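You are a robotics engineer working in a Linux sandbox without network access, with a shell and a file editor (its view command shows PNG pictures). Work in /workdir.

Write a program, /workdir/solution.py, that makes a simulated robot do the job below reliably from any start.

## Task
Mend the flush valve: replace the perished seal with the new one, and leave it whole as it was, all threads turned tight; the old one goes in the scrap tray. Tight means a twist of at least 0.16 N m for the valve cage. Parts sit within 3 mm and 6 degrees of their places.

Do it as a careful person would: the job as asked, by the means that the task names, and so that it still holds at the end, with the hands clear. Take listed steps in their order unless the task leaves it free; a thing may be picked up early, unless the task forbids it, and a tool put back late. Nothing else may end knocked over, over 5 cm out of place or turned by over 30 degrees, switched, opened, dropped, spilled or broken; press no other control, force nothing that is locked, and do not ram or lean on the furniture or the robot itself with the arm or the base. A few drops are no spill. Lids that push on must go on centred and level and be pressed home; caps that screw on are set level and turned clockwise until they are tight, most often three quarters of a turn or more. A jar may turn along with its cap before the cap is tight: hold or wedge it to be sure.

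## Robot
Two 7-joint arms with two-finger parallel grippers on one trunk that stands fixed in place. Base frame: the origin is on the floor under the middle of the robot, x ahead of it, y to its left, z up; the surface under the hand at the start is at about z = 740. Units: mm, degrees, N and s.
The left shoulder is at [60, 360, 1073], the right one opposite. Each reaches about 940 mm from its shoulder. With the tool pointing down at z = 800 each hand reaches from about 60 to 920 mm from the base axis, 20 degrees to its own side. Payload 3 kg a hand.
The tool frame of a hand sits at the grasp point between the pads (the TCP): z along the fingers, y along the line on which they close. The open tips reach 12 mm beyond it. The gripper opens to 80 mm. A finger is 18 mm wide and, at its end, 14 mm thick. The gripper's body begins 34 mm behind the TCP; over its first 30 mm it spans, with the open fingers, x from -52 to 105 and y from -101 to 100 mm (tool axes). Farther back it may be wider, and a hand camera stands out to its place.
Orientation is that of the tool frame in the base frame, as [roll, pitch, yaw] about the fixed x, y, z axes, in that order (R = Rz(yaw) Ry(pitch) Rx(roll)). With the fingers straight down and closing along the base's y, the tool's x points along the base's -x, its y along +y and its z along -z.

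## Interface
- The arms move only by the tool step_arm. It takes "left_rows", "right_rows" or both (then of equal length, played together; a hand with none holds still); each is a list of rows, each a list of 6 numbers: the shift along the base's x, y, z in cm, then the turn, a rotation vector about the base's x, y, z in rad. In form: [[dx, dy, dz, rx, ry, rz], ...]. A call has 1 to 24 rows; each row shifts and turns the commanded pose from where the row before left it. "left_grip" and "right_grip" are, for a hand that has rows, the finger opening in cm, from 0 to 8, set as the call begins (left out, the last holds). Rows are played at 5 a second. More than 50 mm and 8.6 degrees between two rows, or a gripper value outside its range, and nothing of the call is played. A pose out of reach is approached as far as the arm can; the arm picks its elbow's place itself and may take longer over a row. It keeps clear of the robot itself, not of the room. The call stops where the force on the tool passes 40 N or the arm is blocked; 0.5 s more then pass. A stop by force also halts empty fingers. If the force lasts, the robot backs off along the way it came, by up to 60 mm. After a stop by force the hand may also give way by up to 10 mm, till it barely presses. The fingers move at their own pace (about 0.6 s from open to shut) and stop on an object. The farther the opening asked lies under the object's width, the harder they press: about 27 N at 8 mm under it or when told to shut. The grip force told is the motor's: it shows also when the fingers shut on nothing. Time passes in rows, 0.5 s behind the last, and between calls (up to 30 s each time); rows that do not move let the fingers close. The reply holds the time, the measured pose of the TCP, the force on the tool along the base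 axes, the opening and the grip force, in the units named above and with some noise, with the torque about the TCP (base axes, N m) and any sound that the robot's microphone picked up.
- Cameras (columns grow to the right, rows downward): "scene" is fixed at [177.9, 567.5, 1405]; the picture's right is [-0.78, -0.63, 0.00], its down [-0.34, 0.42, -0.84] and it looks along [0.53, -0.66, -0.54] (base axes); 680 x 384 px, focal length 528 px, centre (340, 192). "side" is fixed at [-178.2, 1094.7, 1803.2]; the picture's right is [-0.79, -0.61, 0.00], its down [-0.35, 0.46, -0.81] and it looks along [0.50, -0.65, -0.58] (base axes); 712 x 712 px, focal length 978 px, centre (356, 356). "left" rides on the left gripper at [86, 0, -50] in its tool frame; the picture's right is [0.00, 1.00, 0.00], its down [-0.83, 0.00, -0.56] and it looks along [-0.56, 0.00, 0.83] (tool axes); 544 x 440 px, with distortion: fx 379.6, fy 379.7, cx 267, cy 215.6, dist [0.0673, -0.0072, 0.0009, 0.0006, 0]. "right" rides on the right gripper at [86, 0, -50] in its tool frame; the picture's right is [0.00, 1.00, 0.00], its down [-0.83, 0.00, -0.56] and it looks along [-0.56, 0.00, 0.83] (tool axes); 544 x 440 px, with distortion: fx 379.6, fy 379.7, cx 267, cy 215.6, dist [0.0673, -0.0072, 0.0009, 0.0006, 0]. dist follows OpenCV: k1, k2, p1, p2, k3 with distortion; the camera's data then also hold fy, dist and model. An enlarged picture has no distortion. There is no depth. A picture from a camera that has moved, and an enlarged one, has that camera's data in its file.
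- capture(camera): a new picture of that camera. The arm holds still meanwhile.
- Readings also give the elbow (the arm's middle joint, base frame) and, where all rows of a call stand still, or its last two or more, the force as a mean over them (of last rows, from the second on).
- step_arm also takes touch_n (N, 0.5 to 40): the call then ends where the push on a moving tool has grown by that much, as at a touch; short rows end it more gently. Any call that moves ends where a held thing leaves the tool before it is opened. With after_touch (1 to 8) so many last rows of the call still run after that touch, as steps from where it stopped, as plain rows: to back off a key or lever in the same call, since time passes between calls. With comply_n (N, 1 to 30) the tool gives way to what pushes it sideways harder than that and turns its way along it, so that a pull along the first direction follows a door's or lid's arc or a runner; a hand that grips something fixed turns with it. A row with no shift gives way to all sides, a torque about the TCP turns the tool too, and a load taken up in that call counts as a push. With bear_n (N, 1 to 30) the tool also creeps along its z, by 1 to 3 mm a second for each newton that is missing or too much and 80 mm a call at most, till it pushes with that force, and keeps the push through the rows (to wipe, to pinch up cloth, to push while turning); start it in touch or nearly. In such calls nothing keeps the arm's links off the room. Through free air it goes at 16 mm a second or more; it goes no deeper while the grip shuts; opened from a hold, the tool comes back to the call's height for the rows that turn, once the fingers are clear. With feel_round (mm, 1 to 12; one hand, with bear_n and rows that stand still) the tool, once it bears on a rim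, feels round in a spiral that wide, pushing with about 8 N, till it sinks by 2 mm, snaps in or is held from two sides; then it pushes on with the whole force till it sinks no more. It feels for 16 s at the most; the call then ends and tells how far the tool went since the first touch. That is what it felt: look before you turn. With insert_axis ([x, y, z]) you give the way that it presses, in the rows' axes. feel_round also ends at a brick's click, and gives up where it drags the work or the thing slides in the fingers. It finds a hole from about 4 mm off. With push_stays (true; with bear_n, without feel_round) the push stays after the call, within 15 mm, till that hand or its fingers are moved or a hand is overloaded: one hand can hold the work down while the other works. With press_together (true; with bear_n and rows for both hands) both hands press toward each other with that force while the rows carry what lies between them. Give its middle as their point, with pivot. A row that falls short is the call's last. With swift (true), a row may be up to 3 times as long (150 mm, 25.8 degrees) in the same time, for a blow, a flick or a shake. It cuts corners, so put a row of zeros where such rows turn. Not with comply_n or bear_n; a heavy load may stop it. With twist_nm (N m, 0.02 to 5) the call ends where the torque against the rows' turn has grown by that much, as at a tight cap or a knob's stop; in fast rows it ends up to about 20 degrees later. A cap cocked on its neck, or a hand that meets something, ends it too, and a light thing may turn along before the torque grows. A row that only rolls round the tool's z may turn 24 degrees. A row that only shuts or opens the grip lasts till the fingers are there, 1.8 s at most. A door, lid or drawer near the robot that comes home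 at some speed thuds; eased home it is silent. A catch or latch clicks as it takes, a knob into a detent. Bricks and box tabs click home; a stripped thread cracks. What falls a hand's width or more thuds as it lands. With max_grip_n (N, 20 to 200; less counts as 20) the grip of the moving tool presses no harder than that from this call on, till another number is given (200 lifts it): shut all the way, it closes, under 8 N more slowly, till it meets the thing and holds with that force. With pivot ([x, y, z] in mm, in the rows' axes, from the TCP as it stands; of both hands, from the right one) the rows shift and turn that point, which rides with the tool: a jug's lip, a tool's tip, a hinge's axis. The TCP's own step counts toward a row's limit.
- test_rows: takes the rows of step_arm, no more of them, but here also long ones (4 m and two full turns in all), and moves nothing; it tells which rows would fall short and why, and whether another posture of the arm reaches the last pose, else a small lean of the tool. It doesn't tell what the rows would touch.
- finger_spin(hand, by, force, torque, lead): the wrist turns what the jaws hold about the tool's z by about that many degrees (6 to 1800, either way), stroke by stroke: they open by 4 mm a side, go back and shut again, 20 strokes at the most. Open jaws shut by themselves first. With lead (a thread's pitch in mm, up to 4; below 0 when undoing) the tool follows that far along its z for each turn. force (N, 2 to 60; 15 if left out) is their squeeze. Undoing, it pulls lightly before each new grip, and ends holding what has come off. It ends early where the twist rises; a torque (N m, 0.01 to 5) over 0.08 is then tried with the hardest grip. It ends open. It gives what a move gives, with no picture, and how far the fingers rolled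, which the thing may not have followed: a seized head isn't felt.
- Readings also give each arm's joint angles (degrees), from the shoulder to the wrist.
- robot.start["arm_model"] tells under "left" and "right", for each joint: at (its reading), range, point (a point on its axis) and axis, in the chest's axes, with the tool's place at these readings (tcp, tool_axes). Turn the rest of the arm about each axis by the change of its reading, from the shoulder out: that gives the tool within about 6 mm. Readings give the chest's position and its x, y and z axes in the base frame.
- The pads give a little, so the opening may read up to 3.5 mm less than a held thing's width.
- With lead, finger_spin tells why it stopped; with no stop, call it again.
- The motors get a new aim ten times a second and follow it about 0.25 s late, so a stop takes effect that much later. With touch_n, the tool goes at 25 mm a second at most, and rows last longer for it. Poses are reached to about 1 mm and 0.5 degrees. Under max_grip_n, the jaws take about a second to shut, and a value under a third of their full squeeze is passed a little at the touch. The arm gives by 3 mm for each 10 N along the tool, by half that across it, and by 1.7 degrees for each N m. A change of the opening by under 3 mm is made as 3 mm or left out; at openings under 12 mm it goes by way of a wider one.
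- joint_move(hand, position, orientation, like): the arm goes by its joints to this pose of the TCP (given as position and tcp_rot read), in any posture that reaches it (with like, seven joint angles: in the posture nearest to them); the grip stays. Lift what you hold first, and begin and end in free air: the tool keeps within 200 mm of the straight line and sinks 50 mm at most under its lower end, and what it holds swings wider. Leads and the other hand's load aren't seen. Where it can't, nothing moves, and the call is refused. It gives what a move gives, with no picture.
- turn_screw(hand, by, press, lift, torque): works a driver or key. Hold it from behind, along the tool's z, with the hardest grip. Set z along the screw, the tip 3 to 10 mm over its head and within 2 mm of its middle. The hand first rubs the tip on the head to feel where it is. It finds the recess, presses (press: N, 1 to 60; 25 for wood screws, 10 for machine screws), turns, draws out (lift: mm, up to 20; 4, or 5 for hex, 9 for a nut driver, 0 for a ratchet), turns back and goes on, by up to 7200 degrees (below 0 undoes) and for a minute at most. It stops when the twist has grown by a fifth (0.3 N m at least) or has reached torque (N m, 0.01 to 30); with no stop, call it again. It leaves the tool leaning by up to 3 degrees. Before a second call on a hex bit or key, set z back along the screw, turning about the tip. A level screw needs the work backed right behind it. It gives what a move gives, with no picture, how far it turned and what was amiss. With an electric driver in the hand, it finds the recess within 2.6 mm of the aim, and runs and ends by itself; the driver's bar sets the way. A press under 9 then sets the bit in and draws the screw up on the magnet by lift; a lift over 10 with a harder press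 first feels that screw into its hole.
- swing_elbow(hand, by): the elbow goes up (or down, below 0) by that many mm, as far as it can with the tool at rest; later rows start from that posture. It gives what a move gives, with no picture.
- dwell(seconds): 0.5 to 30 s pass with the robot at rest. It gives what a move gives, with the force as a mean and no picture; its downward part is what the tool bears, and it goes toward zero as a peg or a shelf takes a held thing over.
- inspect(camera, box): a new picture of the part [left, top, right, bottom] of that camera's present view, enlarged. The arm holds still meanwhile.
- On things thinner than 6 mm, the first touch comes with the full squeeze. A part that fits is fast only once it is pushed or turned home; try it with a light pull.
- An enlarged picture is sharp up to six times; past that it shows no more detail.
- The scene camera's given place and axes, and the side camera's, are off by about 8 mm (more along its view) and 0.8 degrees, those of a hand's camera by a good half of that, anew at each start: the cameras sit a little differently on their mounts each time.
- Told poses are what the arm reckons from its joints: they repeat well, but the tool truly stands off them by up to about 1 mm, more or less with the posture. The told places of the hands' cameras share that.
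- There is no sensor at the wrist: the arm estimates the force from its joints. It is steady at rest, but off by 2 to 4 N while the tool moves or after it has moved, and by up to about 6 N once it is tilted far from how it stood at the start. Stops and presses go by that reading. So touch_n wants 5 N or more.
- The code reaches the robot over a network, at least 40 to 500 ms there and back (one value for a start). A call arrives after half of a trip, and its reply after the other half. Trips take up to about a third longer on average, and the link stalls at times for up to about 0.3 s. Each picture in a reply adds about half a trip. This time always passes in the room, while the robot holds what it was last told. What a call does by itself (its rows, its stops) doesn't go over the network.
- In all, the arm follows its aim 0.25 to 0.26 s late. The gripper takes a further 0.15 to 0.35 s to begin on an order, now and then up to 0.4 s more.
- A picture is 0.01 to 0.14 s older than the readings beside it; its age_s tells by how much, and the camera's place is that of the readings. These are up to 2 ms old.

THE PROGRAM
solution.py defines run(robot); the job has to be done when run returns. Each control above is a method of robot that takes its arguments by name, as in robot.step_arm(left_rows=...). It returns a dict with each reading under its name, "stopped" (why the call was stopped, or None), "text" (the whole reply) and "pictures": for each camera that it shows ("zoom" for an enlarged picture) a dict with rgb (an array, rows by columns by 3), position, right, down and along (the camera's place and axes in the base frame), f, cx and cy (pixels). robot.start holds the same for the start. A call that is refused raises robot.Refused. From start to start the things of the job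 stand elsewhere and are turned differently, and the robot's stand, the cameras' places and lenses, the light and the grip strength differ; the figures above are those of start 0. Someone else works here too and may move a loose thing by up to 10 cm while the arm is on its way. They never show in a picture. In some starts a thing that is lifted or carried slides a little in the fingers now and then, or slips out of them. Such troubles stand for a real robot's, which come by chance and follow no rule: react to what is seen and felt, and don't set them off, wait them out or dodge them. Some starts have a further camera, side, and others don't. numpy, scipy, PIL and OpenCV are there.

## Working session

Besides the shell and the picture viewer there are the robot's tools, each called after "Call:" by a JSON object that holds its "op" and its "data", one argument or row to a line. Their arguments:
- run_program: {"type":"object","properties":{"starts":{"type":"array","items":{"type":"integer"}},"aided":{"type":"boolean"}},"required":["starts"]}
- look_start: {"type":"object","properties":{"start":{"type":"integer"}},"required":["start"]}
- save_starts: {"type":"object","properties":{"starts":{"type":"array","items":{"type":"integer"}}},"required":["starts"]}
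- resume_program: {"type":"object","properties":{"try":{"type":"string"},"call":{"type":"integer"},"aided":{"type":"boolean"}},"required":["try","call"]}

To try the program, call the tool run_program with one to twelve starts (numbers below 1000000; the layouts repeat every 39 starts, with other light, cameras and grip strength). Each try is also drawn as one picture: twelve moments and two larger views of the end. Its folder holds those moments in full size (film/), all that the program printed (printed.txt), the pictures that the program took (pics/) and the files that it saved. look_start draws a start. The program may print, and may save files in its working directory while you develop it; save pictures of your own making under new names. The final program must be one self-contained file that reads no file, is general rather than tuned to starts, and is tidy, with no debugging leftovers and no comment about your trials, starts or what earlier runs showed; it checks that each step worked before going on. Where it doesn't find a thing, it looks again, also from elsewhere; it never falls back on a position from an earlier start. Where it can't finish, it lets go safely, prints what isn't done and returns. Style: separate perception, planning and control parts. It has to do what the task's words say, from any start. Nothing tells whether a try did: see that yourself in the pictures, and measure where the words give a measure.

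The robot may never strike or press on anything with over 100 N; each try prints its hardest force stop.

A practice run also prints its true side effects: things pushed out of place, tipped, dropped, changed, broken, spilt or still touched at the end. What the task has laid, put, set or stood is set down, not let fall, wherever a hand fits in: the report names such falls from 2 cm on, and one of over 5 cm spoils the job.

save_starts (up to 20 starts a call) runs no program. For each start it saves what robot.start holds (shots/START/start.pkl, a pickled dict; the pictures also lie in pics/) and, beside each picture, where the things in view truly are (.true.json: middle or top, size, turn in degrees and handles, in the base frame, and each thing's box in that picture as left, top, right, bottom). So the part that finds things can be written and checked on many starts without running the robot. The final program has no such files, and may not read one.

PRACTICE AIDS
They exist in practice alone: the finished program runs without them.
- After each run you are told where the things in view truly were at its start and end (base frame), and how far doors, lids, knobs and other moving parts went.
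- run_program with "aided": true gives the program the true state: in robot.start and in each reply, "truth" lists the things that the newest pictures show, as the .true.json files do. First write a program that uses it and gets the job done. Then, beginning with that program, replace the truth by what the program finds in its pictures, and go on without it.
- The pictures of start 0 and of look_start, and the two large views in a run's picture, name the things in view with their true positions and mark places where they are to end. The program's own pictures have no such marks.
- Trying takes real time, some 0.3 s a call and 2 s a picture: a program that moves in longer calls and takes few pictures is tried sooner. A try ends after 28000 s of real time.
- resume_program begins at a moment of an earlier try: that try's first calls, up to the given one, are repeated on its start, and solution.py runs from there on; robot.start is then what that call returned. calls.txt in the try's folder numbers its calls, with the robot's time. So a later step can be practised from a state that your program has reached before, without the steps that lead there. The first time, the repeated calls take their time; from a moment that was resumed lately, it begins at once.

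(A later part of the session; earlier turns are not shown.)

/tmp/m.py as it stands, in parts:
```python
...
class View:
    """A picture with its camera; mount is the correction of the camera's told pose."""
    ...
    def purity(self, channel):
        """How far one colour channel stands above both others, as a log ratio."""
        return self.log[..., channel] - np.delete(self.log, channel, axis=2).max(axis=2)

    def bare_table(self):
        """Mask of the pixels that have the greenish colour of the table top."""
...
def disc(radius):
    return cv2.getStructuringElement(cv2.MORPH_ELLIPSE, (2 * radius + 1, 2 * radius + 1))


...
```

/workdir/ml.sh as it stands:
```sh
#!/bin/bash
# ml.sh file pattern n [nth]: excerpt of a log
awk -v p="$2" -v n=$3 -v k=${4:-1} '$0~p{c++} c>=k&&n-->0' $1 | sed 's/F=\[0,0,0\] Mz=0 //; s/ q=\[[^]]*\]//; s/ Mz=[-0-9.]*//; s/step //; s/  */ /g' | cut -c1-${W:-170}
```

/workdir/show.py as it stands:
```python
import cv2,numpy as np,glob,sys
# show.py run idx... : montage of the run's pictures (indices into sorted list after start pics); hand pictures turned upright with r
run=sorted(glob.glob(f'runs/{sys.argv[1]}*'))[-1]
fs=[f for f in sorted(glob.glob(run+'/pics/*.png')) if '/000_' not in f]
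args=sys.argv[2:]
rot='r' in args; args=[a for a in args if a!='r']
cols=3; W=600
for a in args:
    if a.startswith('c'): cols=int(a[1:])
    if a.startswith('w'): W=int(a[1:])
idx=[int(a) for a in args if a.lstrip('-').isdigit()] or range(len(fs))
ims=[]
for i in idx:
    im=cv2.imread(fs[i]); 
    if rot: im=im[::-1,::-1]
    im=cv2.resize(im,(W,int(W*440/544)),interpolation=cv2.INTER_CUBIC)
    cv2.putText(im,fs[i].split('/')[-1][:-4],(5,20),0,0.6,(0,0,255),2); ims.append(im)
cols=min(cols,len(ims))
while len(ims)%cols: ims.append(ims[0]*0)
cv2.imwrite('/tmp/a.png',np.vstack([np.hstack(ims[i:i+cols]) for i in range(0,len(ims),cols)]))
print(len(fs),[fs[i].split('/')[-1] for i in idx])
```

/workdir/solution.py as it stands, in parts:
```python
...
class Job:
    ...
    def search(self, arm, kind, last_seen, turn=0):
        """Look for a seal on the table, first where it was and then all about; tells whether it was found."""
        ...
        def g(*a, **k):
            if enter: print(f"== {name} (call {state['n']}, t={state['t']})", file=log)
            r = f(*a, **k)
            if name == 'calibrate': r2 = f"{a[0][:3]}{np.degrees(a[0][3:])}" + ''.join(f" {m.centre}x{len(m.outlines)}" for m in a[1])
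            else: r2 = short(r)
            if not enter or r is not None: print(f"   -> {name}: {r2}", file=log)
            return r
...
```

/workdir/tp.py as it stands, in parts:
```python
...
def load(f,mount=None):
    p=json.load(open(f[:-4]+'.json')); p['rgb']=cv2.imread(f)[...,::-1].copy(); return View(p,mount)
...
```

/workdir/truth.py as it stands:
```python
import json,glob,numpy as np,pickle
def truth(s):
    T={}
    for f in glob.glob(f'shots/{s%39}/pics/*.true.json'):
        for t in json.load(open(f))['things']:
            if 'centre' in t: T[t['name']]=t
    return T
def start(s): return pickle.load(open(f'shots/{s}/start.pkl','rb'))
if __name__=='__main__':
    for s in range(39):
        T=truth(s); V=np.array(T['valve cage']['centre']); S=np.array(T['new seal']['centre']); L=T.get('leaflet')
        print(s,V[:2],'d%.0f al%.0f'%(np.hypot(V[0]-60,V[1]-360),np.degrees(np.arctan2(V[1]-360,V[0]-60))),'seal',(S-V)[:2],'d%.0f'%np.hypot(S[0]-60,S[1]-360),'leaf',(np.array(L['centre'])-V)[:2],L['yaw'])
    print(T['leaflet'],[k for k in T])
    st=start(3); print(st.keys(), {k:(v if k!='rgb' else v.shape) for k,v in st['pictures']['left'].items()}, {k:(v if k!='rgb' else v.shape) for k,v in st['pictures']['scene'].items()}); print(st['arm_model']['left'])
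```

```bash
cd /workdir && echo "#### 96"; W=230 ./ml.sh runs/020_start96/log.txt "== remove_old_seal" 22; echo "#### 107"; W=230 ./ml.sh runs/020_start107/log.txt "== remove_old_seal" 48
```

```text
#### 96
== remove_old_seal (call 83, t=182.9)
 -> plan_grip: G[660.07 29.59 808.7 ]h-54t0
 -> plan_grip: G[660.07 29.59 808.7 ]h-54t0
[84] 185.9 l n6 g69.0 p=[661.2,29.2,878.4] h=-53.9 tl=0.2 F=[0.3,0.8,-1.3] w=68.8/0.1 flubutt[511,-239,896]y-105t1
[86] 187.2 capt l n0 p=[661.2,29.1,878.6] h=-54.0 tl=0.2 F=[0.4,0.8,-1.5] w=68.8/0.0 
[87] 190.1 l n6 p=[659.7,29.6,806.9] h=-54.0 tl=0.4 F=[1.1,1.5,-1.1] w=68.8/0.0 
[88] 192.4 l n1 g51.0 p=[659.5,29.4,807.0] h=-54.0 tl=0.3 F=[1.0,1.3,-0.9] w=55.3/12.2 perseal[660,30,801]y-90t0
[89] 193.9 l n5 p=[659.9,30.6,822.6] h=-53.9 tl=0.2 F=[0.9,0.2,-1.1] w=60.5/0.1 stopped in row 4 (left hand): the held thing left the tool; the commanded pose is now the measured one perseal[660,30,800]y-90t0
[90] 195.0 l n2 p=[661.0,29.6,824.0] h=-53.9 tl=0.2 F=[0.5,1.5,-1.1] w=50.7/0.1 stopped in row 2 (left hand): the force on the tool passed its limit at 45 N (the readings are from after the flubutt[511,-240,896]y-105t1 perseal[661
[91] 196.6 l n15 p=[660.6,30.3,817.4] h=-53.9 tl=0.1 F=[1.3,2.1,0.5] w=50.7/0.1 stopped in row 4 (left hand): the force on the tool changed by as much as was asked; the commanded pose now li flubutt[511,-239,896]y-105t1 perseal[66
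[92] 198.0 l n1 g64.7 p=[660.6,30.3,817.3] h=-53.9 tl=0.1 F=[1.7,1.9,-0.6] w=64.7/0.1 perseal[661,30,800]y-96t0
[93] 199.8 l n5 p=[660.5,30.1,907.1] h=-53.9 tl=0.1 F=[0.4,1.0,-1.1] w=64.7/0.1 
[94] 201.5 l n4 p=[660.7,29.7,1040.0] h=-53.9 tl=0.2 F=[1.7,2.1,-1.2] w=64.7/0.1 
== return_stack (call 94, t=201.5)
[95] 204.3 l n6 g80.0 p=[663.1,212.5,1011.5] h=-91.1 tl=27.9 F=[1.3,0.6,-1.3] w=79.8/0.1 liftube[511,-240,836]y-105t1 flubutt[511,-240,896]y-105t1
[97] 205.8 capt l n0 p=[663.1,212.5,1011.5] h=-91.1 tl=27.9 F=[1.3,0.6,-1.4] w=79.8/0.2 
[98] 207.5 r n2 p=[510.2,-240.7,907.9] h=165.0 tl=90.0 F=[1.2,-1.4,-0.1] w=24.0/20.2 liftube[511,-241,860]y-105t1 storing[511,-240,864]y88t0 flubutt[511,-241,920]y-105t1 valcage[511,-240,809]y91t0
[99] 211.1 r n14 p=[534.8,10.9,907.8] h=174.9 tl=90.0 F=[0.3,-1.2,0.2] w=24.0/20.2 liftube[535,11,860]y-95t1 storing[535,12,864]y98t0 flubutt[535,11,920]y-95t1 valcage[535,12,809]y101t0
[100] 212.7 r n4 p=[548.5,29.0,966.9] h=174.8 tl=90.0 F=[0.9,-0.7,0.3] w=24.0/20.1 liftube[549,29,919]y-95t1 storing[549,30,923]y98t0 flubutt[549,29,979]y-95t1 valcage[549,30,868]y101t0
[101] 214.9 r n7 p=[659.5,29.8,966.4] h=-180.0 tl=90.1 F=[1.2,-0.7,-0.3] w=24.0/20.1 liftube[660,30,919]y-90t1 storing[660,30,922]y103t0 flubutt[660,30,979]y-90t1 valcage[660,31,867]y106t0
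[103] 216.3 capt l n0 p=[663.1,212.5,1011.5] h=-91.1 tl=27.9 F=[1.2,1.2,-1.4] w=79.8/0.0 flubutt[660,29,979]y-90t1 valcage[660,30,867]y106t0
 -> fit_ring: F[660.51 29.32 921.47]lean0.0e0.46
#### 107
== remove_old_seal (call 85, t=179.8)
 -> plan_grip: G[759.97 -20.07 809.26]h-53t6
 -> plan_grip: G[759.97 -20.07 809.26]h-53t6
[86] 182.8 l n6 g69.0 p=[760.7,-19.1,878.3] h=-53.5 tl=6.1 F=[-0.8,1.0,0.6] w=69.2/0.0 storing[610,-290,842]y99t0
[88] 184.1 capt l n0 p=[760.6,-19.1,878.2] h=-53.5 tl=6.1 F=[-0.7,1.1,0.5] w=69.2/0.1 
[89] 186.6 l n6 p=[760.4,-20.5,807.4] h=-53.5 tl=6.0 F=[-1.3,0.4,0.3] w=69.2/0.1 
[90] 189.0 l n1 g51.0 p=[760.0,-21.3,807.3] h=-53.5 tl=6.0 F=[-1.0,1.0,0.5] w=55.0/18.6 perseal[760,-21,801]y-90t0
[91] 190.3 l n5 p=[760.1,-20.7,815.5] h=-53.5 tl=6.2 F=[-0.4,1.5,2.3] w=51.1/0.3 stopped in row 3 (left hand): the held thing left the tool; the commanded pose is now the measured one perseal[760,-20,805]y-90t2
[92] 192.4 l n4 p=[760.2,-19.5,833.1] h=-53.5 tl=5.9 F=[0.3,-0.6,0.5] w=50.5/0.0 perseal[749,-8,801]y-80t30
[94] 193.7 capt l n0 p=[760.2,-19.5,833.0] h=-53.5 tl=5.9 F=[0.2,-0.6,0.5] w=50.5/0.0 
 -> spot_seal: None
== lay_aside (call 94, t=193.7)
 -> plan_grip: G[614.97 -20.07 753.26]h-49t6
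 -> plan_rest: ([614.97 -20.07 744.5 ],G[614.97 -20.07 753.26]h-49t6)
[95] 195.3 l n1 p=[760.2,-19.5,835.2] h=-53.5 tl=5.9 F=[-0.1,-0.6,-0.1] w=50.5/0.0 
[96] 197.4 l n6 p=[615.0,-19.9,836.1] h=-49.1 tl=6.0 F=[0.0,-0.9,0.4] w=50.5/0.1 
[97] 198.7 l n3 p=[615.0,-20.8,783.1] h=-49.6 tl=6.0 F=[-0.5,0.8,0.0] w=50.5/0.1 
[98] 201.1 l n8 p=[615.0,-20.4,753.5] h=-49.2 tl=5.7 F=[-0.7,0.3,1.0] w=50.5/0.1 
[99] 202.5 l n1 g64.0 p=[615.0,-20.3,753.4] h=-49.2 tl=5.7 F=[-0.4,0.6,1.1] w=63.6/0.0 
[100] 204.2 l n4 p=[614.6,-19.2,833.9] h=-49.7 tl=6.1 F=[-1.2,-0.9,0.0] w=63.6/0.1 
 -> put_down: True
[102] 205.5 capt l n0 p=[614.7,-19.3,834.1] h=-49.7 tl=6.2 F=[-0.3,0.2,-0.4] w=63.6/0.1 
 -> spot_seal: None
 -> lay_aside: False
 -> plan_grip: G[759.97 -20.07 809.26]h-53t6
 -> plan_grip: G[759.97 -20.07 809.26]h-53t6
[103] 207.8 l n4 g69.0 p=[760.4,-20.7,879.0] h=-53.2 tl=5.9 F=[-0.1,-0.6,0.6] w=68.6/0.0 
[105] 209.1 capt l n0 p=[760.3,-20.5,878.7] h=-53.1 tl=6.0 F=[-0.4,-0.3,1.1] w=68.6/0.0 
[106] 211.5 l n6 p=[758.8,-19.5,806.9] h=-53.6 tl=6.1 F=[-0.6,0.2,0.1] w=68.6/0.0 
[107] 213.1 l n1 g51.0 p=[758.9,-19.4,807.1] h=-53.6 tl=6.1 F=[-0.8,0.6,-0.1] w=52.6/7.1 perseal[750,-7,801]y-82t31
[108] 214.2 l n5 p=[759.7,-19.8,820.7] h=-53.6 tl=5.8 F=[-1.4,-0.1,-1.5] w=50.0/1.0 stopped in row 3 (left hand): the held thing left the tool; the commanded pose is now the measured one perseal[751,-8,814]y-82t31
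[109] 215.6 l n3 p=[760.0,-19.8,834.0] h=-53.6 tl=5.8 F=[-0.2,0.3,-2.1] w=50.0/0.9 perseal[751,-8,827]y-82t31
[111] 216.9 capt l n0 p=[760.0,-19.9,834.3] h=-53.6 tl=5.8 F=[0.0,0.2,-2.1] w=50.0/0.5 perseal[751,-8,828]y-82t31
 -> spot_seal: None
== lay_aside (call 111, t=216.9)
 -> plan_grip: G[614.97 -20.07 753.26]h-49t6
 -> plan_rest: ([614.97 -20.07 744.5 ],G[614.97 -20.07 753.26]h-49t6)
[112] 219.4 l n6 p=[615.0,-19.8,835.0] h=-49.3 tl=6.1 F=[1.2,-0.1,0.6] w=50.0/0.7 perseal[605,-8,829]y-78t32
[113] 220.8 l n3 p=[614.7,-20.6,783.5] h=-49.3 tl=6.1 F=[-0.4,-0.8,1.1] w=50.0/0.9 perseal[605,-9,777]y-78t32
[114] 223.2 l n8 p=[615.6,-19.6,754.0] h=-49.3 tl=6.0 F=[-0.4,-0.5,0.7] w=50.0/0.5 perseal[606,-8,749]y-75t10
[115] 224.4 l n1 g64.0 p=[614.8,-20.1,753.8] h=-49.2 tl=5.9 F=[-0.5,0.2,0.4] w=64.0/0.1 perseal[606,-9,744]y-75t0
[116] 226.0 l n4 p=[614.6,-19.4,832.9] h=-49.8 tl=6.0 F=[0.1,0.9,-0.1] w=64.0/0.2 
 -> put_down: True
[118] 227.2 capt l n0 p=[615.1,-19.8,833.4] h=-49.8 tl=6.0 F=[-0.5,0.8,0.2] w=64.0/0.0 
 -> spot_seal: [605.64 -7.85 744.5 ]
 -> lay_aside: True
 -> plan_grip: G[759.97 -20.07 809.26]h-53t6
[119] 229.4 l n4 g69.0 p=[759.1,-20.8,878.9] h=-53.2 tl=6.1 F=[-2.1,0.2,0.1] w=69.0/0.0 
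```

```bash
cd /workdir && cat > lifts.py <<'E'
import re,sys,glob
# lines round each pinch on a seal
for f in sorted(glob.glob(f'runs/{sys.argv[1]}*/log.txt')):
    L=[l for l in open(f) if l.startswith('[')]
    print('##',f)
    for i,l in enumerate(L):
        m=re.search(r' g(\d+\.\d) p=',l)
        if m and 30<float(m.group(1))<53.5 and 'tl=90' not in l:
            out=[]
            for k in L[i:i+int(sys.argv[2])]:
                z=re.search(r'p=\[[-\d.]+,[-\d.]+,([\d.]+)\]',k).group(1); w=re.search(r'w=(\S+)',k).group(1)
                t=re.search(r'(?:per|new)seal\[-?\d+,-?\d+,(\d+)\]y-?\d+(t\d+)',k)
                out.append(f"{z} {w}{' L' if 'left the tool' in k else ''}"+(f" o{float(z)-int(t.group(1)):.0f}{t.group(2)}" if t else ''))
            print(l.split()[0],l.split()[3],re.search(r'tl=(\S+)',l).group(1),'per' if 'perseal' in l else 'new',' | '.join(out))
E
python3 lifts.py 020 4; grep "^\[89\]\|^\[90\]\|^\[91\]" runs/020_start96/log.txt | cut -c1-420; grep -l "grip('left',0)\|, *[0-9]\.*[0-9]*)" runs/0*_start0/solution.py | head -0; grep -o "g=[0-9.]* .*" runs/010_start0/printed.txt | head -0; cut -c1-150 runs/011_start0/printed.txt | sed 's/ F=.*w=/ w=/' | head -26
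```

```text
## runs/020_start107/log.txt
[90] l 6.0 per 807.3 55.0/18.6 o6t0 | 815.5 51.1/0.3 L o10t2 | 833.1 50.5/0.0 o32t30 | 833.0 50.5/0.0
[107] l 6.1 per 807.1 52.6/7.1 o6t31 | 820.7 50.0/1.0 L o7t31 | 834.0 50.0/0.9 o7t31 | 834.3 50.0/0.5 o6t31
[128] l 17.8 new 754.5 51.0/2.6 o10t0 | 754.5 50.8/2.9 | 787.9 50.4/2.1 o12t0 | 788.2 50.3/1.4 o14t0
## runs/020_start111/log.txt
[88] l 0.1 per 806.5 55.1/27.0 o6t0 | 822.2 42.4/4.5 L o9t0 | 833.8 50.7/0.1 o34t0 | 833.7 50.7/0.1
[105] l 0.1 per 806.6 54.9/26.2 o6t0 | 819.4 49.6/1.4 L o8t1 | 833.3 49.6/1.8 o8t1 | 833.8 49.6/2.0 o9t1
[127] l 0.4 new 752.6 50.7/0.9 o8t0 | 752.6 50.7/1.2 | 787.6 50.7/1.4 o8t0 | 787.4 50.7/1.5
[214] r 0.1 per 752.9 50.9/1.2 o8t0 | 788.2 50.9/1.0 o8t0 | 788.1 50.9/1.0 | 869.7 50.9/1.1 o9t0
## runs/020_start62/log.txt
[88] l 0.1 per 806.5 55.1/21.5 o6t0 | 820.8 49.4/1.4 L o9t1 | 834.1 50.5/0.1 o34t0 | 833.8 50.5/0.0
[107] l 0.2 per 807.0 54.9/22.0 o6t0 | 820.6 47.3/19.8 L o10t1 | 833.5 50.5/0.0 o34t0 | 833.4 50.5/0.1
[126] l 0.2 per 806.8 54.9/22.1 o6t0 | 824.8 42.6/3.3 L o11t1 | 834.3 50.7/0.0 o34t0 | 834.0 50.7/0.0
## runs/020_start85/log.txt
[89] l 12.0 per 807.1 55.3/18.9 o6t0 | 827.4 42.7/4.7 L o10t1 | 834.1 51.3/0.1 o34t0 | 834.4 51.3/0.1
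[105] l 11.7 per 807.4 55.3/19.1 o6t0 | 824.3 49.9/1.4 L o8t1 | 834.6 49.9/1.8 o9t1 | 834.6 49.9/1.5
[126] l 11.7 new 753.7 51.5/1.9 o9t0 | 753.7 51.3/1.3 o9t0 | 788.6 51.1/1.2 o10t0 | 788.4 51.1/0.6
[208] r 0.3 per 752.5 51.1/0.4 o8t0 | 786.8 51.1/1.2 o8t0 | 786.8 50.9/0.8 | 870.6 51.1/1.0 o9t0
## runs/020_start90/log.txt
## runs/020_start91/log.txt
[89] l 0.2 per 806.1 55.4/13.7 o5t0 | 820.4 50.1/1.3 L o7t0 | 833.8 50.1/1.9 o8t0 | 833.7 50.1/1.4 o8t0
[111] l 0.1 new 752.9 51.8/0.8 o8t0 | 753.0 50.7/0.6 o8t0 | 787.4 50.7/2.0 o9t0 | 787.8 50.7/1.0 o9t0
[192] r 0.1 per 753.2 51.5/0.8 o8t0 | 788.7 51.5/1.2 o9t0 | 788.3 51.5/0.9 | 869.0 51.5/0.8 o9t0
## runs/020_start96/log.txt
[88] l 0.3 per 807.0 55.3/12.2 o6t0 | 822.6 60.5/0.1 L o23t0 | 824.0 50.7/0.1 o24t0 | 817.4 50.7/0.1 o16t0
## runs/020_start99/log.txt
[89] l 0.2 per 807.0 55.2/24.8 o6t0 | 826.8 49.6/1.8 L o11t2 | 834.2 49.6/1.7 o10t2 | 834.0 49.6/2.2
[114] l 0.2 new 753.4 51.1/1.3 o8t0 | 753.4 51.1/1.3 | 787.9 51.1/2.2 o9t0 | 788.0 51.1/1.5 o9t0
[198] r 0.3 per 753.2 51.0/1.7 o8t0 | 787.4 51.0/1.3 o8t0 | 787.3 51.0/1.2 | 871.0 51.0/1.3 o8t0
[89] 193.9 step l n5 p=[659.9,30.6,822.6] h=-53.9 tl=0.2 F=[0.9,0.2,-1.1] Mz=-0.34 w=60.5/0.1 q=[56,48,-32,93,31,48,-43] stopped in row 4 (left hand): the held thing left the tool; the commanded pose is now the measured one perseal[660,30,800]y-90t0
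[90] 195.0 step l n2 p=[661.0,29.6,824.0] h=-53.9 tl=0.2 F=[0.5,1.5,-1.1] Mz=-0.1 w=50.7/0.1 q=[56,48,-32,93,31,48,-43] stopped in row 2 (left hand): the force on the tool passed its limit at 45 N (the readings are from after the  flubutt[511,-240,896]y-105t1 perseal[661,30,800]y-96t0
[91] 196.6 step l n15 p=[660.6,30.3,817.4] h=-53.9 tl=0.1 F=[1.3,2.1,0.5] Mz=-0.13 w=50.7/0.1 q=[55,48,-31,93,31,48,-43] stopped in row 4 (left hand): the force on the tool changed by as much as was asked; the commanded pose now li flubutt[511,-239,896]y-105t1 perseal[661,30,801]y-96t0
[1]  t=148.2 l p=[610.3, 349.7, 974.7] yd=119.9 tl=90.0 w=23.2 g=27.3  perseal[710,-20,800]y-90t0
[2]  t=152.7 r p=[680.2, -50.3, 999.3] yd=-89.9 tl=0.1 w=80.0 g=0.0  perseal[710,-20,800]y-90t0
[3]  t=154.5 r p=[710.2, -20.5, 898.9] yd=-89.8 tl=0.0 w=80.0 g=0.0  perseal[710,-20,800]y-90t0
   truth: perished seal [710.0, -20.0, 800.0] y-90.0 t0
[5]  t=157.2 r p=[710.9, -20.6, 801.8] yd=-89.8 tl=0.1 w=69.9 g=0.0  perseal[710,-20,800]y-90t0
   truth: perished seal [710.0, -20.0, 800.0] y-90.0 t0
[8]  t=159.2 r p=[710.9, -20.6, 801.9] yd=-89.8 tl=0.1 w=60.0 g=0.1  perseal[710,-20,800]y-90t0
[10]  t=161.0 r p=[710.6, -20.5, 801.9] yd=-89.8 tl=0.1 w=55.9 g=1.8  perseal[710,-20,801]y-90t0
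[12]  t=163.0 r p=[710.6, -20.5, 801.9] yd=-89.8 tl=0.1 w=55.4 g=13.3  perseal[710,-20,801]y-90t0
[14]  t=164.8 r p=[710.6, -20.5, 801.9] yd=-89.8 tl=0.1 w=55.2 g=26.1  perseal[710,-20,801]y-90t0
[16]  t=166.4 r p=[710.6, -20.5, 801.9] yd=-89.8 tl=0.1 w=55.2 g=25.7  perseal[710,-20,801]y-90t0
   truth: perished seal [710.0, -20.0, 801.0] y-90.0 t0
[18]  t=167.9 r p=[710.6, -20.5, 801.9] yd=-89.8 tl=0.1 w=60.3 g=0.0  perseal[710,-20,800]y-90t0
[20]  t=169.9 r p=[710.6, -20.5, 801.8] yd=-89.8 tl=0.1 w=55.7 g=10.5  perseal[710,-20,801]y-90t0
[21]  t=171.3 r p=[710.6, -20.7, 808.0] yd=-89.8 tl=0.1 w=52.0 g=1.5 stopped in row 3 (right hand): the held t
[22]  t=172.5 r p=[710.5, -20.9, 814.0] yd=-89.8 tl=0.1 w=52.0 g=0.8  perseal[710,-21,810]y-90t3
[23]  t=174.7 r p=[710.6, -21.1, 934.5] yd=-89.8 tl=0.1 w=52.0 g=1.0  perseal[711,-21,931]y-90t3
   truth: perished seal [710.0, -21.0, 931.0] y-90.0 t3
[25]  t=177.8 r p=[685.7, -289.1, 930.8] yd=0.0 tl=0.3 w=52.0 g=1.4  perseal[685,-289,927]y0t3
[26]  t=180.2 r p=[685.2, -290.2, 761.9] yd=-0.3 tl=0.2 w=52.0 g=1.9  perseal[685,-290,758]y-1t3
[27]  t=181.2 r p=[685.5, -289.4, 758.1] yd=-0.3 tl=0.2 w=52.0 g=0.9  perseal[685,-290,754]y-1t3
[28]  t=182.4 r p=[685.5, -289.4, 758.1] yd=0.2 tl=0.2 w=63.9 g=0.1  perseal[685,-290,748]y0t0
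   truth: perished seal [685.0, -290.0, 748.0] y0.0 t0
[30]  t=184.2 r p=[684.9, -289.3, 929.8] yd=0.2 tl=0.2 w=63.9 g=0.1  perseal[685,-290,748]y0t0
[31]  t=187.1 r p=[638.4, -47.1, 885.0] yd=20.4 tl=28.1 w=63.9 g=0.1  perseal[685,-290,748]y0t0
   truth: perished seal [685.0, -290.0, 748.0] y0.0 t0
```

```bash
cd /workdir && W=200 ./ml.sh runs/020_start107/log.txt "== fetch_new_seal" 36; W=260 ./ml.sh runs/020_start107/log.txt "== scrap_old_seal" 22; python3 show.py 020_start90 1 2 3 4 c4 w480
```

```text
== fetch_new_seal (call 121, t=230.7)
== stand_astride (call 121, t=230.7)
 -> plan_grip: G[844.2 100.59 753.97]h-43t18
[122] 233.6 l n4 g69.0 p=[844.6,101.2,835.2] h=-43.6 tl=17.9 F=[-0.7,0.2,-0.9] w=69.0/0.0 
[124] 234.9 capt l n0 p=[844.6,101.1,835.1] h=-43.6 tl=17.9 F=[-0.7,0.2,-0.9] w=69.0/0.0 
 -> spot_seal: [844.91 102.16 744.5 ]
 -> fit_ring: F[847.01 100.13 744.39]lean0.0e0.07
 -> calibrate: [ 0.2 0.91 16.03][ 0.07 0.01 -0.23] [759.97 -20.07 874.27]x5 [847. 100.15 744.44]x1
[125] 237.6 l n6 p=[846.6,100.1,754.5] h=-43.3 tl=17.8 F=[-0.5,0.3,3.5] w=69.2/0.2 liftube[610,-289,837]y-105t0 tortorc[1095,480,762]y-65t0
[127] 238.9 capt l n0 p=[846.5,100.1,754.5] h=-43.1 tl=17.8 F=[0.0,0.9,4.3] w=68.9/0.0 liftube[610,-290,837]y-105t0
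 -> fit_ring: F[847.15 99.93 744.59]lean0.0e0.07
 -> calibrate: [ 0.2 0.58 16.42][ 0.01 0.01 -0.2 ] [760. -20.09 873.93]x5 [847.03 100.07 744.27]x2
 -> stand_astride: (G[844.2 100.59 753.97]h-43t18,[847.03 100.07 744.27])
[128] 241.1 l n1 g51.0 p=[846.4,100.0,754.5] h=-43.1 tl=17.8 F=[-1.2,0.6,5.5] w=51.0/2.6 newseal[846,100,745]y92t0
[130] 242.4 capt l n0 p=[846.5,100.2,754.5] h=-43.1 tl=17.8 F=[-0.5,0.3,5.2] w=50.8/2.9 
 -> fit_ring: F[846.16 99.85 744.49]lean0.2e0.08
[131] 245.4 l n5 p=[846.2,99.3,787.9] h=-43.1 tl=17.8 F=[-0.7,0.3,1.0] w=50.4/2.1 newseal[846,99,776]y92t0
[133] 246.7 capt l n0 p=[846.3,99.3,788.2] h=-43.1 tl=17.8 F=[-0.8,0.4,0.8] w=50.3/1.4 newseal[846,99,774]y92t0
 -> fit_ring: F[845.33 100.12 774.37]lean0.9e0.15
 -> held_offset: None
[134] 248.3 l n1 p=[846.8,100.4,784.7] h=-43.1 tl=17.8 F=[-1.6,0.0,1.3] w=49.8/0.6 newseal[847,100,769]y92t0 liftube[610,-289,837]y-105t0
[135] 250.7 l n8 p=[847.5,100.2,756.4] h=-43.1 tl=17.9 F=[-1.6,0.8,4.3] w=50.5/2.3 newseal[847,100,744]y92t0
[136] 251.9 l n1 g64.0 p=[847.1,100.5,754.6] h=-43.1 tl=17.8 F=[-0.3,0.0,1.7] w=64.3/0.1 liftube[610,-290,837]y-105t0
[137] 253.5 l n4 p=[845.4,99.3,834.2] h=-43.1 tl=17.8 F=[-0.3,-0.3,-0.1] w=64.3/0.0 liftube[610,-289,836]y-105t0 flubutt[610,-290,896]y-105t0
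 -> put_down: True
== fetch_new_seal (call 137, t=253.5)
== stand_astride (call 137, t=253.5)
 -> plan_grip: G[847.03 100.07 753.74]h-38t18
[138] 255.1 l n1 g69.0 p=[847.5,100.7,834.4] h=-38.6 tl=18.1 F=[-0.9,-0.4,1.3] w=69.3/0.1 liftube[610,-290,837]y-105t0 flubutt[610,-290,897]y-105t0
[140] 256.3 capt l n0 p=[847.5,100.7,834.4] h=-38.6 tl=18.1 F=[-0.9,-0.4,1.3] w=69.3/0.1 
 -> spot_seal: [844.67 102.43 744.5 ]
 -> fit_ring: F[847.53 99.87 744.05]lean0.0e0.07
 -> calibrate: [ 0.2 0.92 16.01][ 0.07 0.01 -0.23] [759.97 -20.07 874.29]x5 [847.35 99.98 744.42]x1
[141] 259.2 l n6 p=[847.7,101.1,754.7] h=-38.2 tl=18.0 F=[-0.6,0.2,1.5] w=69.3/0.3 stopped in row 6 (left hand): the force on the tool passed its limit at 40 N (the readings are from after the 
[142] 260.4 l n1 g80.0 p=[849.5,104.5,755.3] h=-38.0 tl=18.1 F=[1.6,5.6,0.8] w=78.7/0.1 liftube[610,-289,837]y-105t0
[143] 262.2 l n5 p=[826.0,118.7,839.4] h=-38.1 tl=18.0 F=[0.0,0.6,0.4] w=79.9/0.0 liftube[610,-289,836]y-105t0 flubutt[610,-290,896]y-105t0
== scrap_old_seal (call 202, t=411.1)
== find_tray (call 202, t=411.1)
[203] 413.2 r n3 p=[630.7,-293.0,1070.6] h=6.8 tl=10.0 F=[0.3,-2.0,1.4] w=79.9/0.0 
[205] 414.5 capt r n0 p=[630.6,-292.9,1070.6] h=6.8 tl=10.0 F=[0.2,-1.9,1.4] w=79.9/0.1 
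 -> spot_tray: ([ 740.97 -290.07 740. ],90.00)
 -> find_tray: ([ 740.97 -290.07 740. ],90.00)
== stand_astride (call 205, t=414.5)
 -> plan_grip: G[605.64 -7.85 752.7 ]h33t0
[206] 417.9 r n10 g69.0 p=[605.5,-7.8,831.9] h=32.8 tl=0.2 F=[1.5,-0.2,1.3] w=68.9/0.0 
[208] 419.1 capt r n0 p=[605.5,-8.1,832.1] h=32.7 tl=0.3 F=[0.2,-0.6,2.0] w=68.9/0.0 
 -> spot_seal: [608.55 -8.22 744.5 ]
[209] 421.6 r n5 p=[611.6,-6.1,761.1] h=32.9 tl=0.7 F=[-2.1,-3.9,4.1] w=69.0/0.4 stopped in row 5 (right hand): the force on the tool passed its limit at 46 N (the readings are from after the perseal[576,33,745]y-77t0
[210] 422.6 l n1 g80.0 p=[629.8,279.7,1070.0] h=-45.0 tl=0.1 F=[-1.8,-0.1,0.1] w=78.4/0.1 perseal[576,33,744]y-77t0
[211] 423.8 r n1 g80.0 p=[611.7,-6.0,761.3] h=32.9 tl=0.5 F=[1.3,-2.1,2.2] w=79.7/0.1 perseal[575,34,744]y-77t0
[212] 426.4 r n5 p=[610.8,-5.6,850.7] h=32.9 tl=0.5 F=[-0.2,-1.8,0.6] w=79.9/0.1 
[213] 428.1 r n5 p=[611.2,-6.1,1040.2] h=32.9 tl=0.5 F=[1.4,0.2,1.2] w=79.9/0.1 
5 ['007_left.png', '012_left.png', '016_left.png', '019_left.png']
```

View /tmp/a.png

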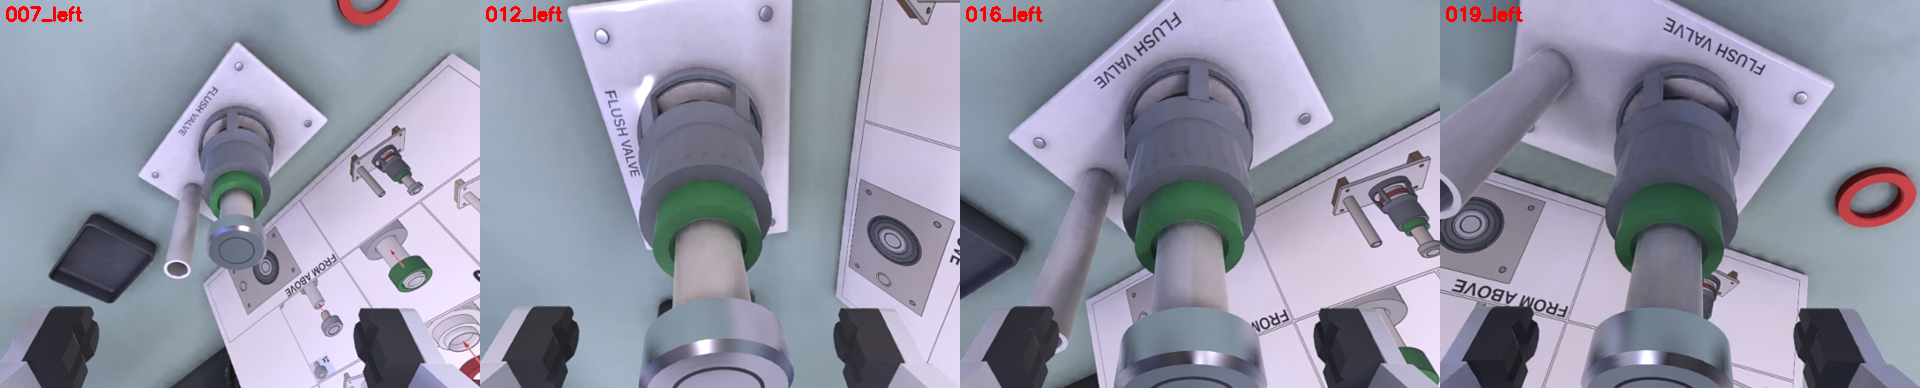

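```bash
cd /workdir && cat tp.py; cat > /tmp/t2.py <<'E'
import sys,glob,json,re; sys.path.insert(0,'/tmp'); sys.path.insert(0,'/workdir')
from m import *
from tp import load
for d in sorted(glob.glob('/workdir/runs/01[78]_*')+glob.glob('/workdir/runs/020_*')):
    fs=[f for f in sorted(glob.glob(d+'/pics/*_left.png')) if '/000_' not in f]
    out=[]
    for f in fs[2:5]:
        v=load(f); p=v.purity(1)
        core=p[230:300,240:300]
        out.append('%.2f'%np.percentile(core,70))
    v=load(fs[0]); t=v.bare_table(); l=v.log
    print(d.split('_')[-1],*out,'| table g-r %.2f g-b %.2f share %.2f'%(np.median((l[...,1]-l[...,0])[t]),np.median((l[...,1]-l[...,2])[t]),t.mean()),
      '| red %.2f'%np.percentile(v.purity(0),99.9), '| finger g-r %.2f g-b %.2f'%tuple(np.median((l[...,1]-l[...,k])[415:438,10:50]) for k in (0,2)))
E
python3 /tmp/t2.py
```

```text
import sys,json,glob,time; sys.path.insert(0,'/tmp')
from m import *
from truth import truth,start
np.set_printoptions(precision=1,suppress=True,linewidth=220)
def load(f,mount=None):
    p=json.load(open(f[:-4]+'.json')); p['rgb']=cv2.imread(f)[...,::-1].copy(); return View(p,mount)
if __name__=='__main__':
  for s in range(39):
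    T=truth(s); V=np.array(T['stop ring']['centre']); S=np.array(T['new seal']['centre']); st=start(s); out=f'{s}'
    for cam in ('left','right','scene','side'):
        v=View(st['pictures'][cam]); out+=f' |{cam[:2]} '+' '.join('%.0f'%apart(g,V) for g in spot_stop_rings(v))
    for cam in ('left','right'):
        v=View(st['pictures'][cam]); 
        n=spot_seal(v,True,SEAL_ON_TABLE,V); o=spot_seal(v,False,SEAL_ON_TABLE,V)
        out+=f' |{cam[:2]} new '+('-' if n is None else '%.0f'%apart(n,S))+' old '+('-' if o is None else str((o-V)[:2]))
    t=spot_tray(v,V+[0,-200,0]); out+=' |tray '+('-' if t is None else f'{(t[0]-V-[-25,-270,0])[:2]} {t[1]:.0f}')
    print(out)
start0 0.39 0.35 0.39 | table g-r 0.09 g-b 0.02 share 0.83 | red 0.95 | finger g-r -0.01 g-b -0.13
start12 0.19 0.47 0.48 | table g-r 0.10 g-b 0.10 share 0.73 | red 0.99 | finger g-r 0.02 g-b -0.04
start13 0.10 0.17 0.09 | table g-r 0.06 g-b 0.11 share 0.80 | red 1.01 | finger g-r -0.03 g-b -0.01
start18 -0.01 0.01 0.04 | table g-r 0.07 g-b 0.06 share 0.70 | red 0.96 | finger g-r -0.01 g-b 0.01
start21 -0.01 0.03 0.16 | table g-r 0.07 g-b 0.13 share 0.79 | red 0.93 | finger g-r 0.00 g-b -0.01
start23 -0.03 -0.02 0.01 | table g-r 0.09 g-b 0.09 share 0.77 | red 0.07 | finger g-r -0.02 g-b 0.04
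start24 -0.01 -0.03 0.03 | table g-r 0.09 g-b 0.12 share 0.80 | red 1.02 | finger g-r 0.00 g-b -0.01
start26 -0.11 -0.10 -0.06 | table g-r 0.01 g-b 0.19 share 0.78 | red 1.11 | finger g-r -0.10 g-b 0.14
start29 0.01 0.17 0.29 | table g-r 0.05 g-b 0.13 share 0.79 | red 1.05 | finger g-r -0.05 g-b 0.02
start33 -0.04 -0.03 0.03 | table g-r 0.08 g-b 0.09 share 0.74 | red 0.98 | finger g-r -0.02 g-b 0.05
start6 -0.08 -0.07 -0.03 | table g-r 0.05 g-b 0.13 share 0.70 | red 1.00 | finger g-r -0.04 g-b 0.09
start7 0.18 0.40 0.35 | table g-r 0.05 g-b 0.09 share 0.78 | red 1.00 | finger g-r -0.04 g-b -0.01
start39 -0.07 -0.07 -0.03 | table g-r 0.04 g-b 0.14 share 0.79 | red 1.02 | finger g-r -0.06 g-b 0.09
start46 0.19 0.35 0.09 | table g-r 0.10 g-b 0.06 share 0.75 | red 1.00 | finger g-r 0.01 g-b -0.03
start51 -0.04 -0.02 0.01 | table g-r 0.07 g-b 0.12 share 0.73 | red 1.01 | finger g-r -0.01 g-b 0.04
start52 0.15 0.08 0.10 | table g-r 0.16 g-b 0.05 share 0.80 | red 0.90 | finger g-r 0.07 g-b -0.03
start57 0.28 0.42 0.34 | table g-r 0.04 g-b 0.14 share 0.72 | red 1.02 | finger g-r -0.06 g-b 0.11
start60 0.39 0.42 0.43 | table g-r 0.08 g-b 0.17 share 0.79 | red 0.94 | finger g-r 0.01 g-b 0.01
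start62 -0.05 -0.03 0.01 | table g-r 0.07 g-b 0.11 share 0.79 | red 0.10 | finger g-r -0.04 g-b 0.06
start68 0.23 0.35 0.29 | table g-r 0.02 g-b 0.17 share 0.80 | red 1.09 | finger g-r -0.06 g-b 0.03
start107 0.08 0.01 0.06 | table g-r 0.11 g-b 0.07 share 0.80 | red 1.01 | finger g-r -0.01 g-b -0.02
start111 0.17 0.13 0.13 | table g-r 0.09 g-b 0.07 share 0.75 | red 0.97 | finger g-r 0.01 g-b -0.03
start62 -0.05 -0.03 0.01 | table g-r 0.07 g-b 0.11 share 0.79 | red 0.10 | finger g-r -0.04 g-b 0.06
start85 -0.07 -0.06 -0.02 | table g-r 0.05 g-b 0.13 share 0.76 | red 1.07 | finger g-r -0.04 g-b 0.01
start90 0.19 0.25 0.25 | table g-r 0.08 g-b -0.09 share 0.71 | red 0.93 | finger g-r -0.02 g-b -0.15
start91 0.02 0.03 -0.01 | table g-r 0.05 g-b 0.14 share 0.78 | red 1.00 | finger g-r -0.02 g-b 0.03
start96 -0.00 0.01 0.03 | table g-r 0.09 g-b 0.05 share 0.72 | red 1.02 | finger g-r -0.00 g-b -0.01
start99 0.05 0.05 0.04 | table g-r 0.08 g-b 0.15 share 0.79 | red 0.87 | finger g-r -0.01 g-b 0.01
```

```bash
cd /workdir && export OMP_NUM_THREADS=1 OPENBLAS_NUM_THREADS=1 && python3 mock.py $(seq 0 38) > /tmp/mock_all.txt 2>&1; grep -vc OK /tmp/mock_all.txt; for i in $(seq 0 38); do echo -n "$i: seat $(grep -A1 '== remove_old' /tmp/mock/$i/log.txt | grep -o 'h-*[0-9]*t-*[0-9]*' | head -1) picks $(grep -- '-> stand_astride' /tmp/mock/$i/log.txt | grep -o 'h-*[0-9]*t-*[0-9]*' | tr '\n' ' '); "; done
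```

```text
0
0: seat h-55t0 picks h-43t0 h42t0 ; 1: seat h-56t0 picks h-45t0 h32t0 ; 2: seat h-57t0 picks h-46t0 h33t0 ; 3: seat h-56t0 picks h-44t0 h29t0 ; 4: seat h-56t0 picks h-43t0 h32t0 ; 5: seat h-54t6 picks h-47t6 h32t0 ; 6: seat h-53t0 picks h-46t0 h34t0 ; 7: seat h-57t12 picks h-45t12 h28t0 ; 8: seat h-57t0 picks h-46t0 h33t0 ; 9: seat h-57t0 picks h-46t0 h30t0 ; 10: seat h-53t0 picks h-47t0 h31t0 ; 11: seat h-55t0 picks h-43t0 h29t0 ; 12: seat h-57t0 picks h-44t0 h29t0 ; 13: seat h-57t0 picks h-37t0 h32t0 ; 14: seat h-56t0 picks h-45t0 h32t0 ; 15: seat h-55t0 picks h-46t0 h30t0 ; 16: seat h-54t0 picks h-46t0 h31t0 ; 17: seat h-55t0 picks h-45t0 h30t0 ; 18: seat h-54t0 picks h-45t0 h49t10 ; 19: seat h-57t0 picks h-47t0 h32t0 ; 20: seat h-57t0 picks h-46t0 h28t0 ; 21: seat h-56t0 picks h-173t0 h32t0 ; 22: seat h-57t0 picks h-47t0 h32t0 ; 23: seat h-55t0 picks h-73t18 h32t0 ; 24: seat h-55t0 picks h-61t0 h33t0 ; 25: seat h-57t0 picks h-45t0 h32t0 ; 26: seat h-55t0 picks h-43t0 h34t0 ; 27: seat h-53t0 picks h-47t0 h1t0 ; 28: seat h-57t0 picks h-45t0 h34t0 ; 29: seat h-53t6 picks h-43t18 h32t0 ; 30: seat h-57t0 picks h-46t0 h29t0 ; 31: seat h-55t0 picks h-67t0 h33t0 ; 32: seat h-54t0 picks h-45t0 h31t0 ; 33: seat h-56t0 picks h-45t0 h33t0 ; 34: seat h-55t0 picks h-46t0 h33t0 ; 35: seat h-55t0 picks h-44t0 h29t0 ; 36: seat h-53t0 picks h-43t0 h31t0 ; 37: seat h-57t0 picks h-45t0 h34t0 ; 38: seat h-55t0 picks h-44t0 h34t0 ; 
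```

```bash
cd /workdir && cat > /tmp/t2.py <<'E'
import sys,glob,json,re; sys.path.insert(0,'/tmp'); sys.path.insert(0,'/workdir')
from m import *
from tp import load
from truth import truth,start
rows=[]
for d in sorted(glob.glob('/workdir/runs/01[78]_*')+glob.glob('/workdir/runs/020_*')):
    fs=[f for f in sorted(glob.glob(d+'/pics/*_left.png')) if '/000_' not in f]
    out=[]
    for f in fs[2:5]:
        v=load(f); l=v.log; gr=l[...,1]-l[...,0]; gb=l[...,1]-l[...,2]
        m=cv2.erode(((gr>0.35)&(gb>0.1)).astype('uint8'),disc(3))>0
        out.append([np.percentile(gr[m],5),np.median(gr[m]),np.percentile(gb[m],5),np.median(gb[m])])
    rows.append(np.min(out,0))
rows=np.array(rows); np.set_printoptions(precision=2)
print('ring g-r p5,med; g-b p5,med: min',rows.min(0),'mean',rows.mean(0),'max',rows.max(0))
for cam in ('left','right'):
    o=[]
    for s in range(39):
        v=View(start(s)['pictures'][cam]); l=v.log; gr=l[...,1]-l[...,0]; gb=l[...,1]-l[...,2]
        t=gr>np.percentile(gr,75)-0.085
        o.append((np.median(gr[t]),np.median(gb[t]),np.percentile(gr[t],99),np.percentile(gb[t],3),np.median(v.rgb[...,1][t])))
    o=np.array(o); print(cam,'table g-r, g-b, g-r p99, g-b p3, G: min',o.min(0),'mean',o.mean(0),'sd',o.std(0),'max',o.max(0))
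E
python3 /tmp/t2.py; cat truth.py
```

```text
ring g-r p5,med; g-b p5,med: min [0.37 0.45 0.22 0.26] mean [0.41 0.49 0.41 0.47] max [0.47 0.58 0.5  0.55]
left table g-r, g-b, g-r p99, g-b p3, G: min [ -0.     0.02   0.02  -0.09 107.46] mean [  0.07   0.12   0.12  -0.   154.02] sd [ 0.03  0.04  0.06  0.05 18.41] max [  0.13   0.21   0.32   0.1  190.91]
right table g-r, g-b, g-r p99, g-b p3, G: min [ -0.01   0.03   0.12  -0.5  114.25] mean [  0.08   0.11   0.28  -0.38 139.21] sd [ 0.04  0.04  0.06  0.12 15.98] max [  0.15   0.2    0.38   0.07 195.89]
import json,glob,numpy as np,pickle
def truth(s):
    T={}
    for f in glob.glob(f'shots/{s%39}/pics/*.true.json'):
        for t in json.load(open(f))['things']:
            if 'centre' in t: T[t['name']]=t
    return T
def start(s): return pickle.load(open(f'shots/{s}/start.pkl','rb'))
if __name__=='__main__':
    for s in range(39):
        T=truth(s); V=np.array(T['valve cage']['centre']); S=np.array(T['new seal']['centre']); L=T.get('leaflet')
        print(s,V[:2],'d%.0f al%.0f'%(np.hypot(V[0]-60,V[1]-360),np.degrees(np.arctan2(V[1]-360,V[0]-60))),'seal',(S-V)[:2],'d%.0f'%np.hypot(S[0]-60,S[1]-360),'leaf',(np.array(L['centre'])-V)[:2],L['yaw'])
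    print(T['leaflet'],[k for k in T])
    st=start(3); print(st.keys(), {k:(v if k!='rgb' else v.shape) for k,v in st['pictures']['left'].items()}, {k:(v if k!='rgb' else v.shape) for k,v in st['pictures']['scene'].items()}); print(st['arm_model']['left'])
```

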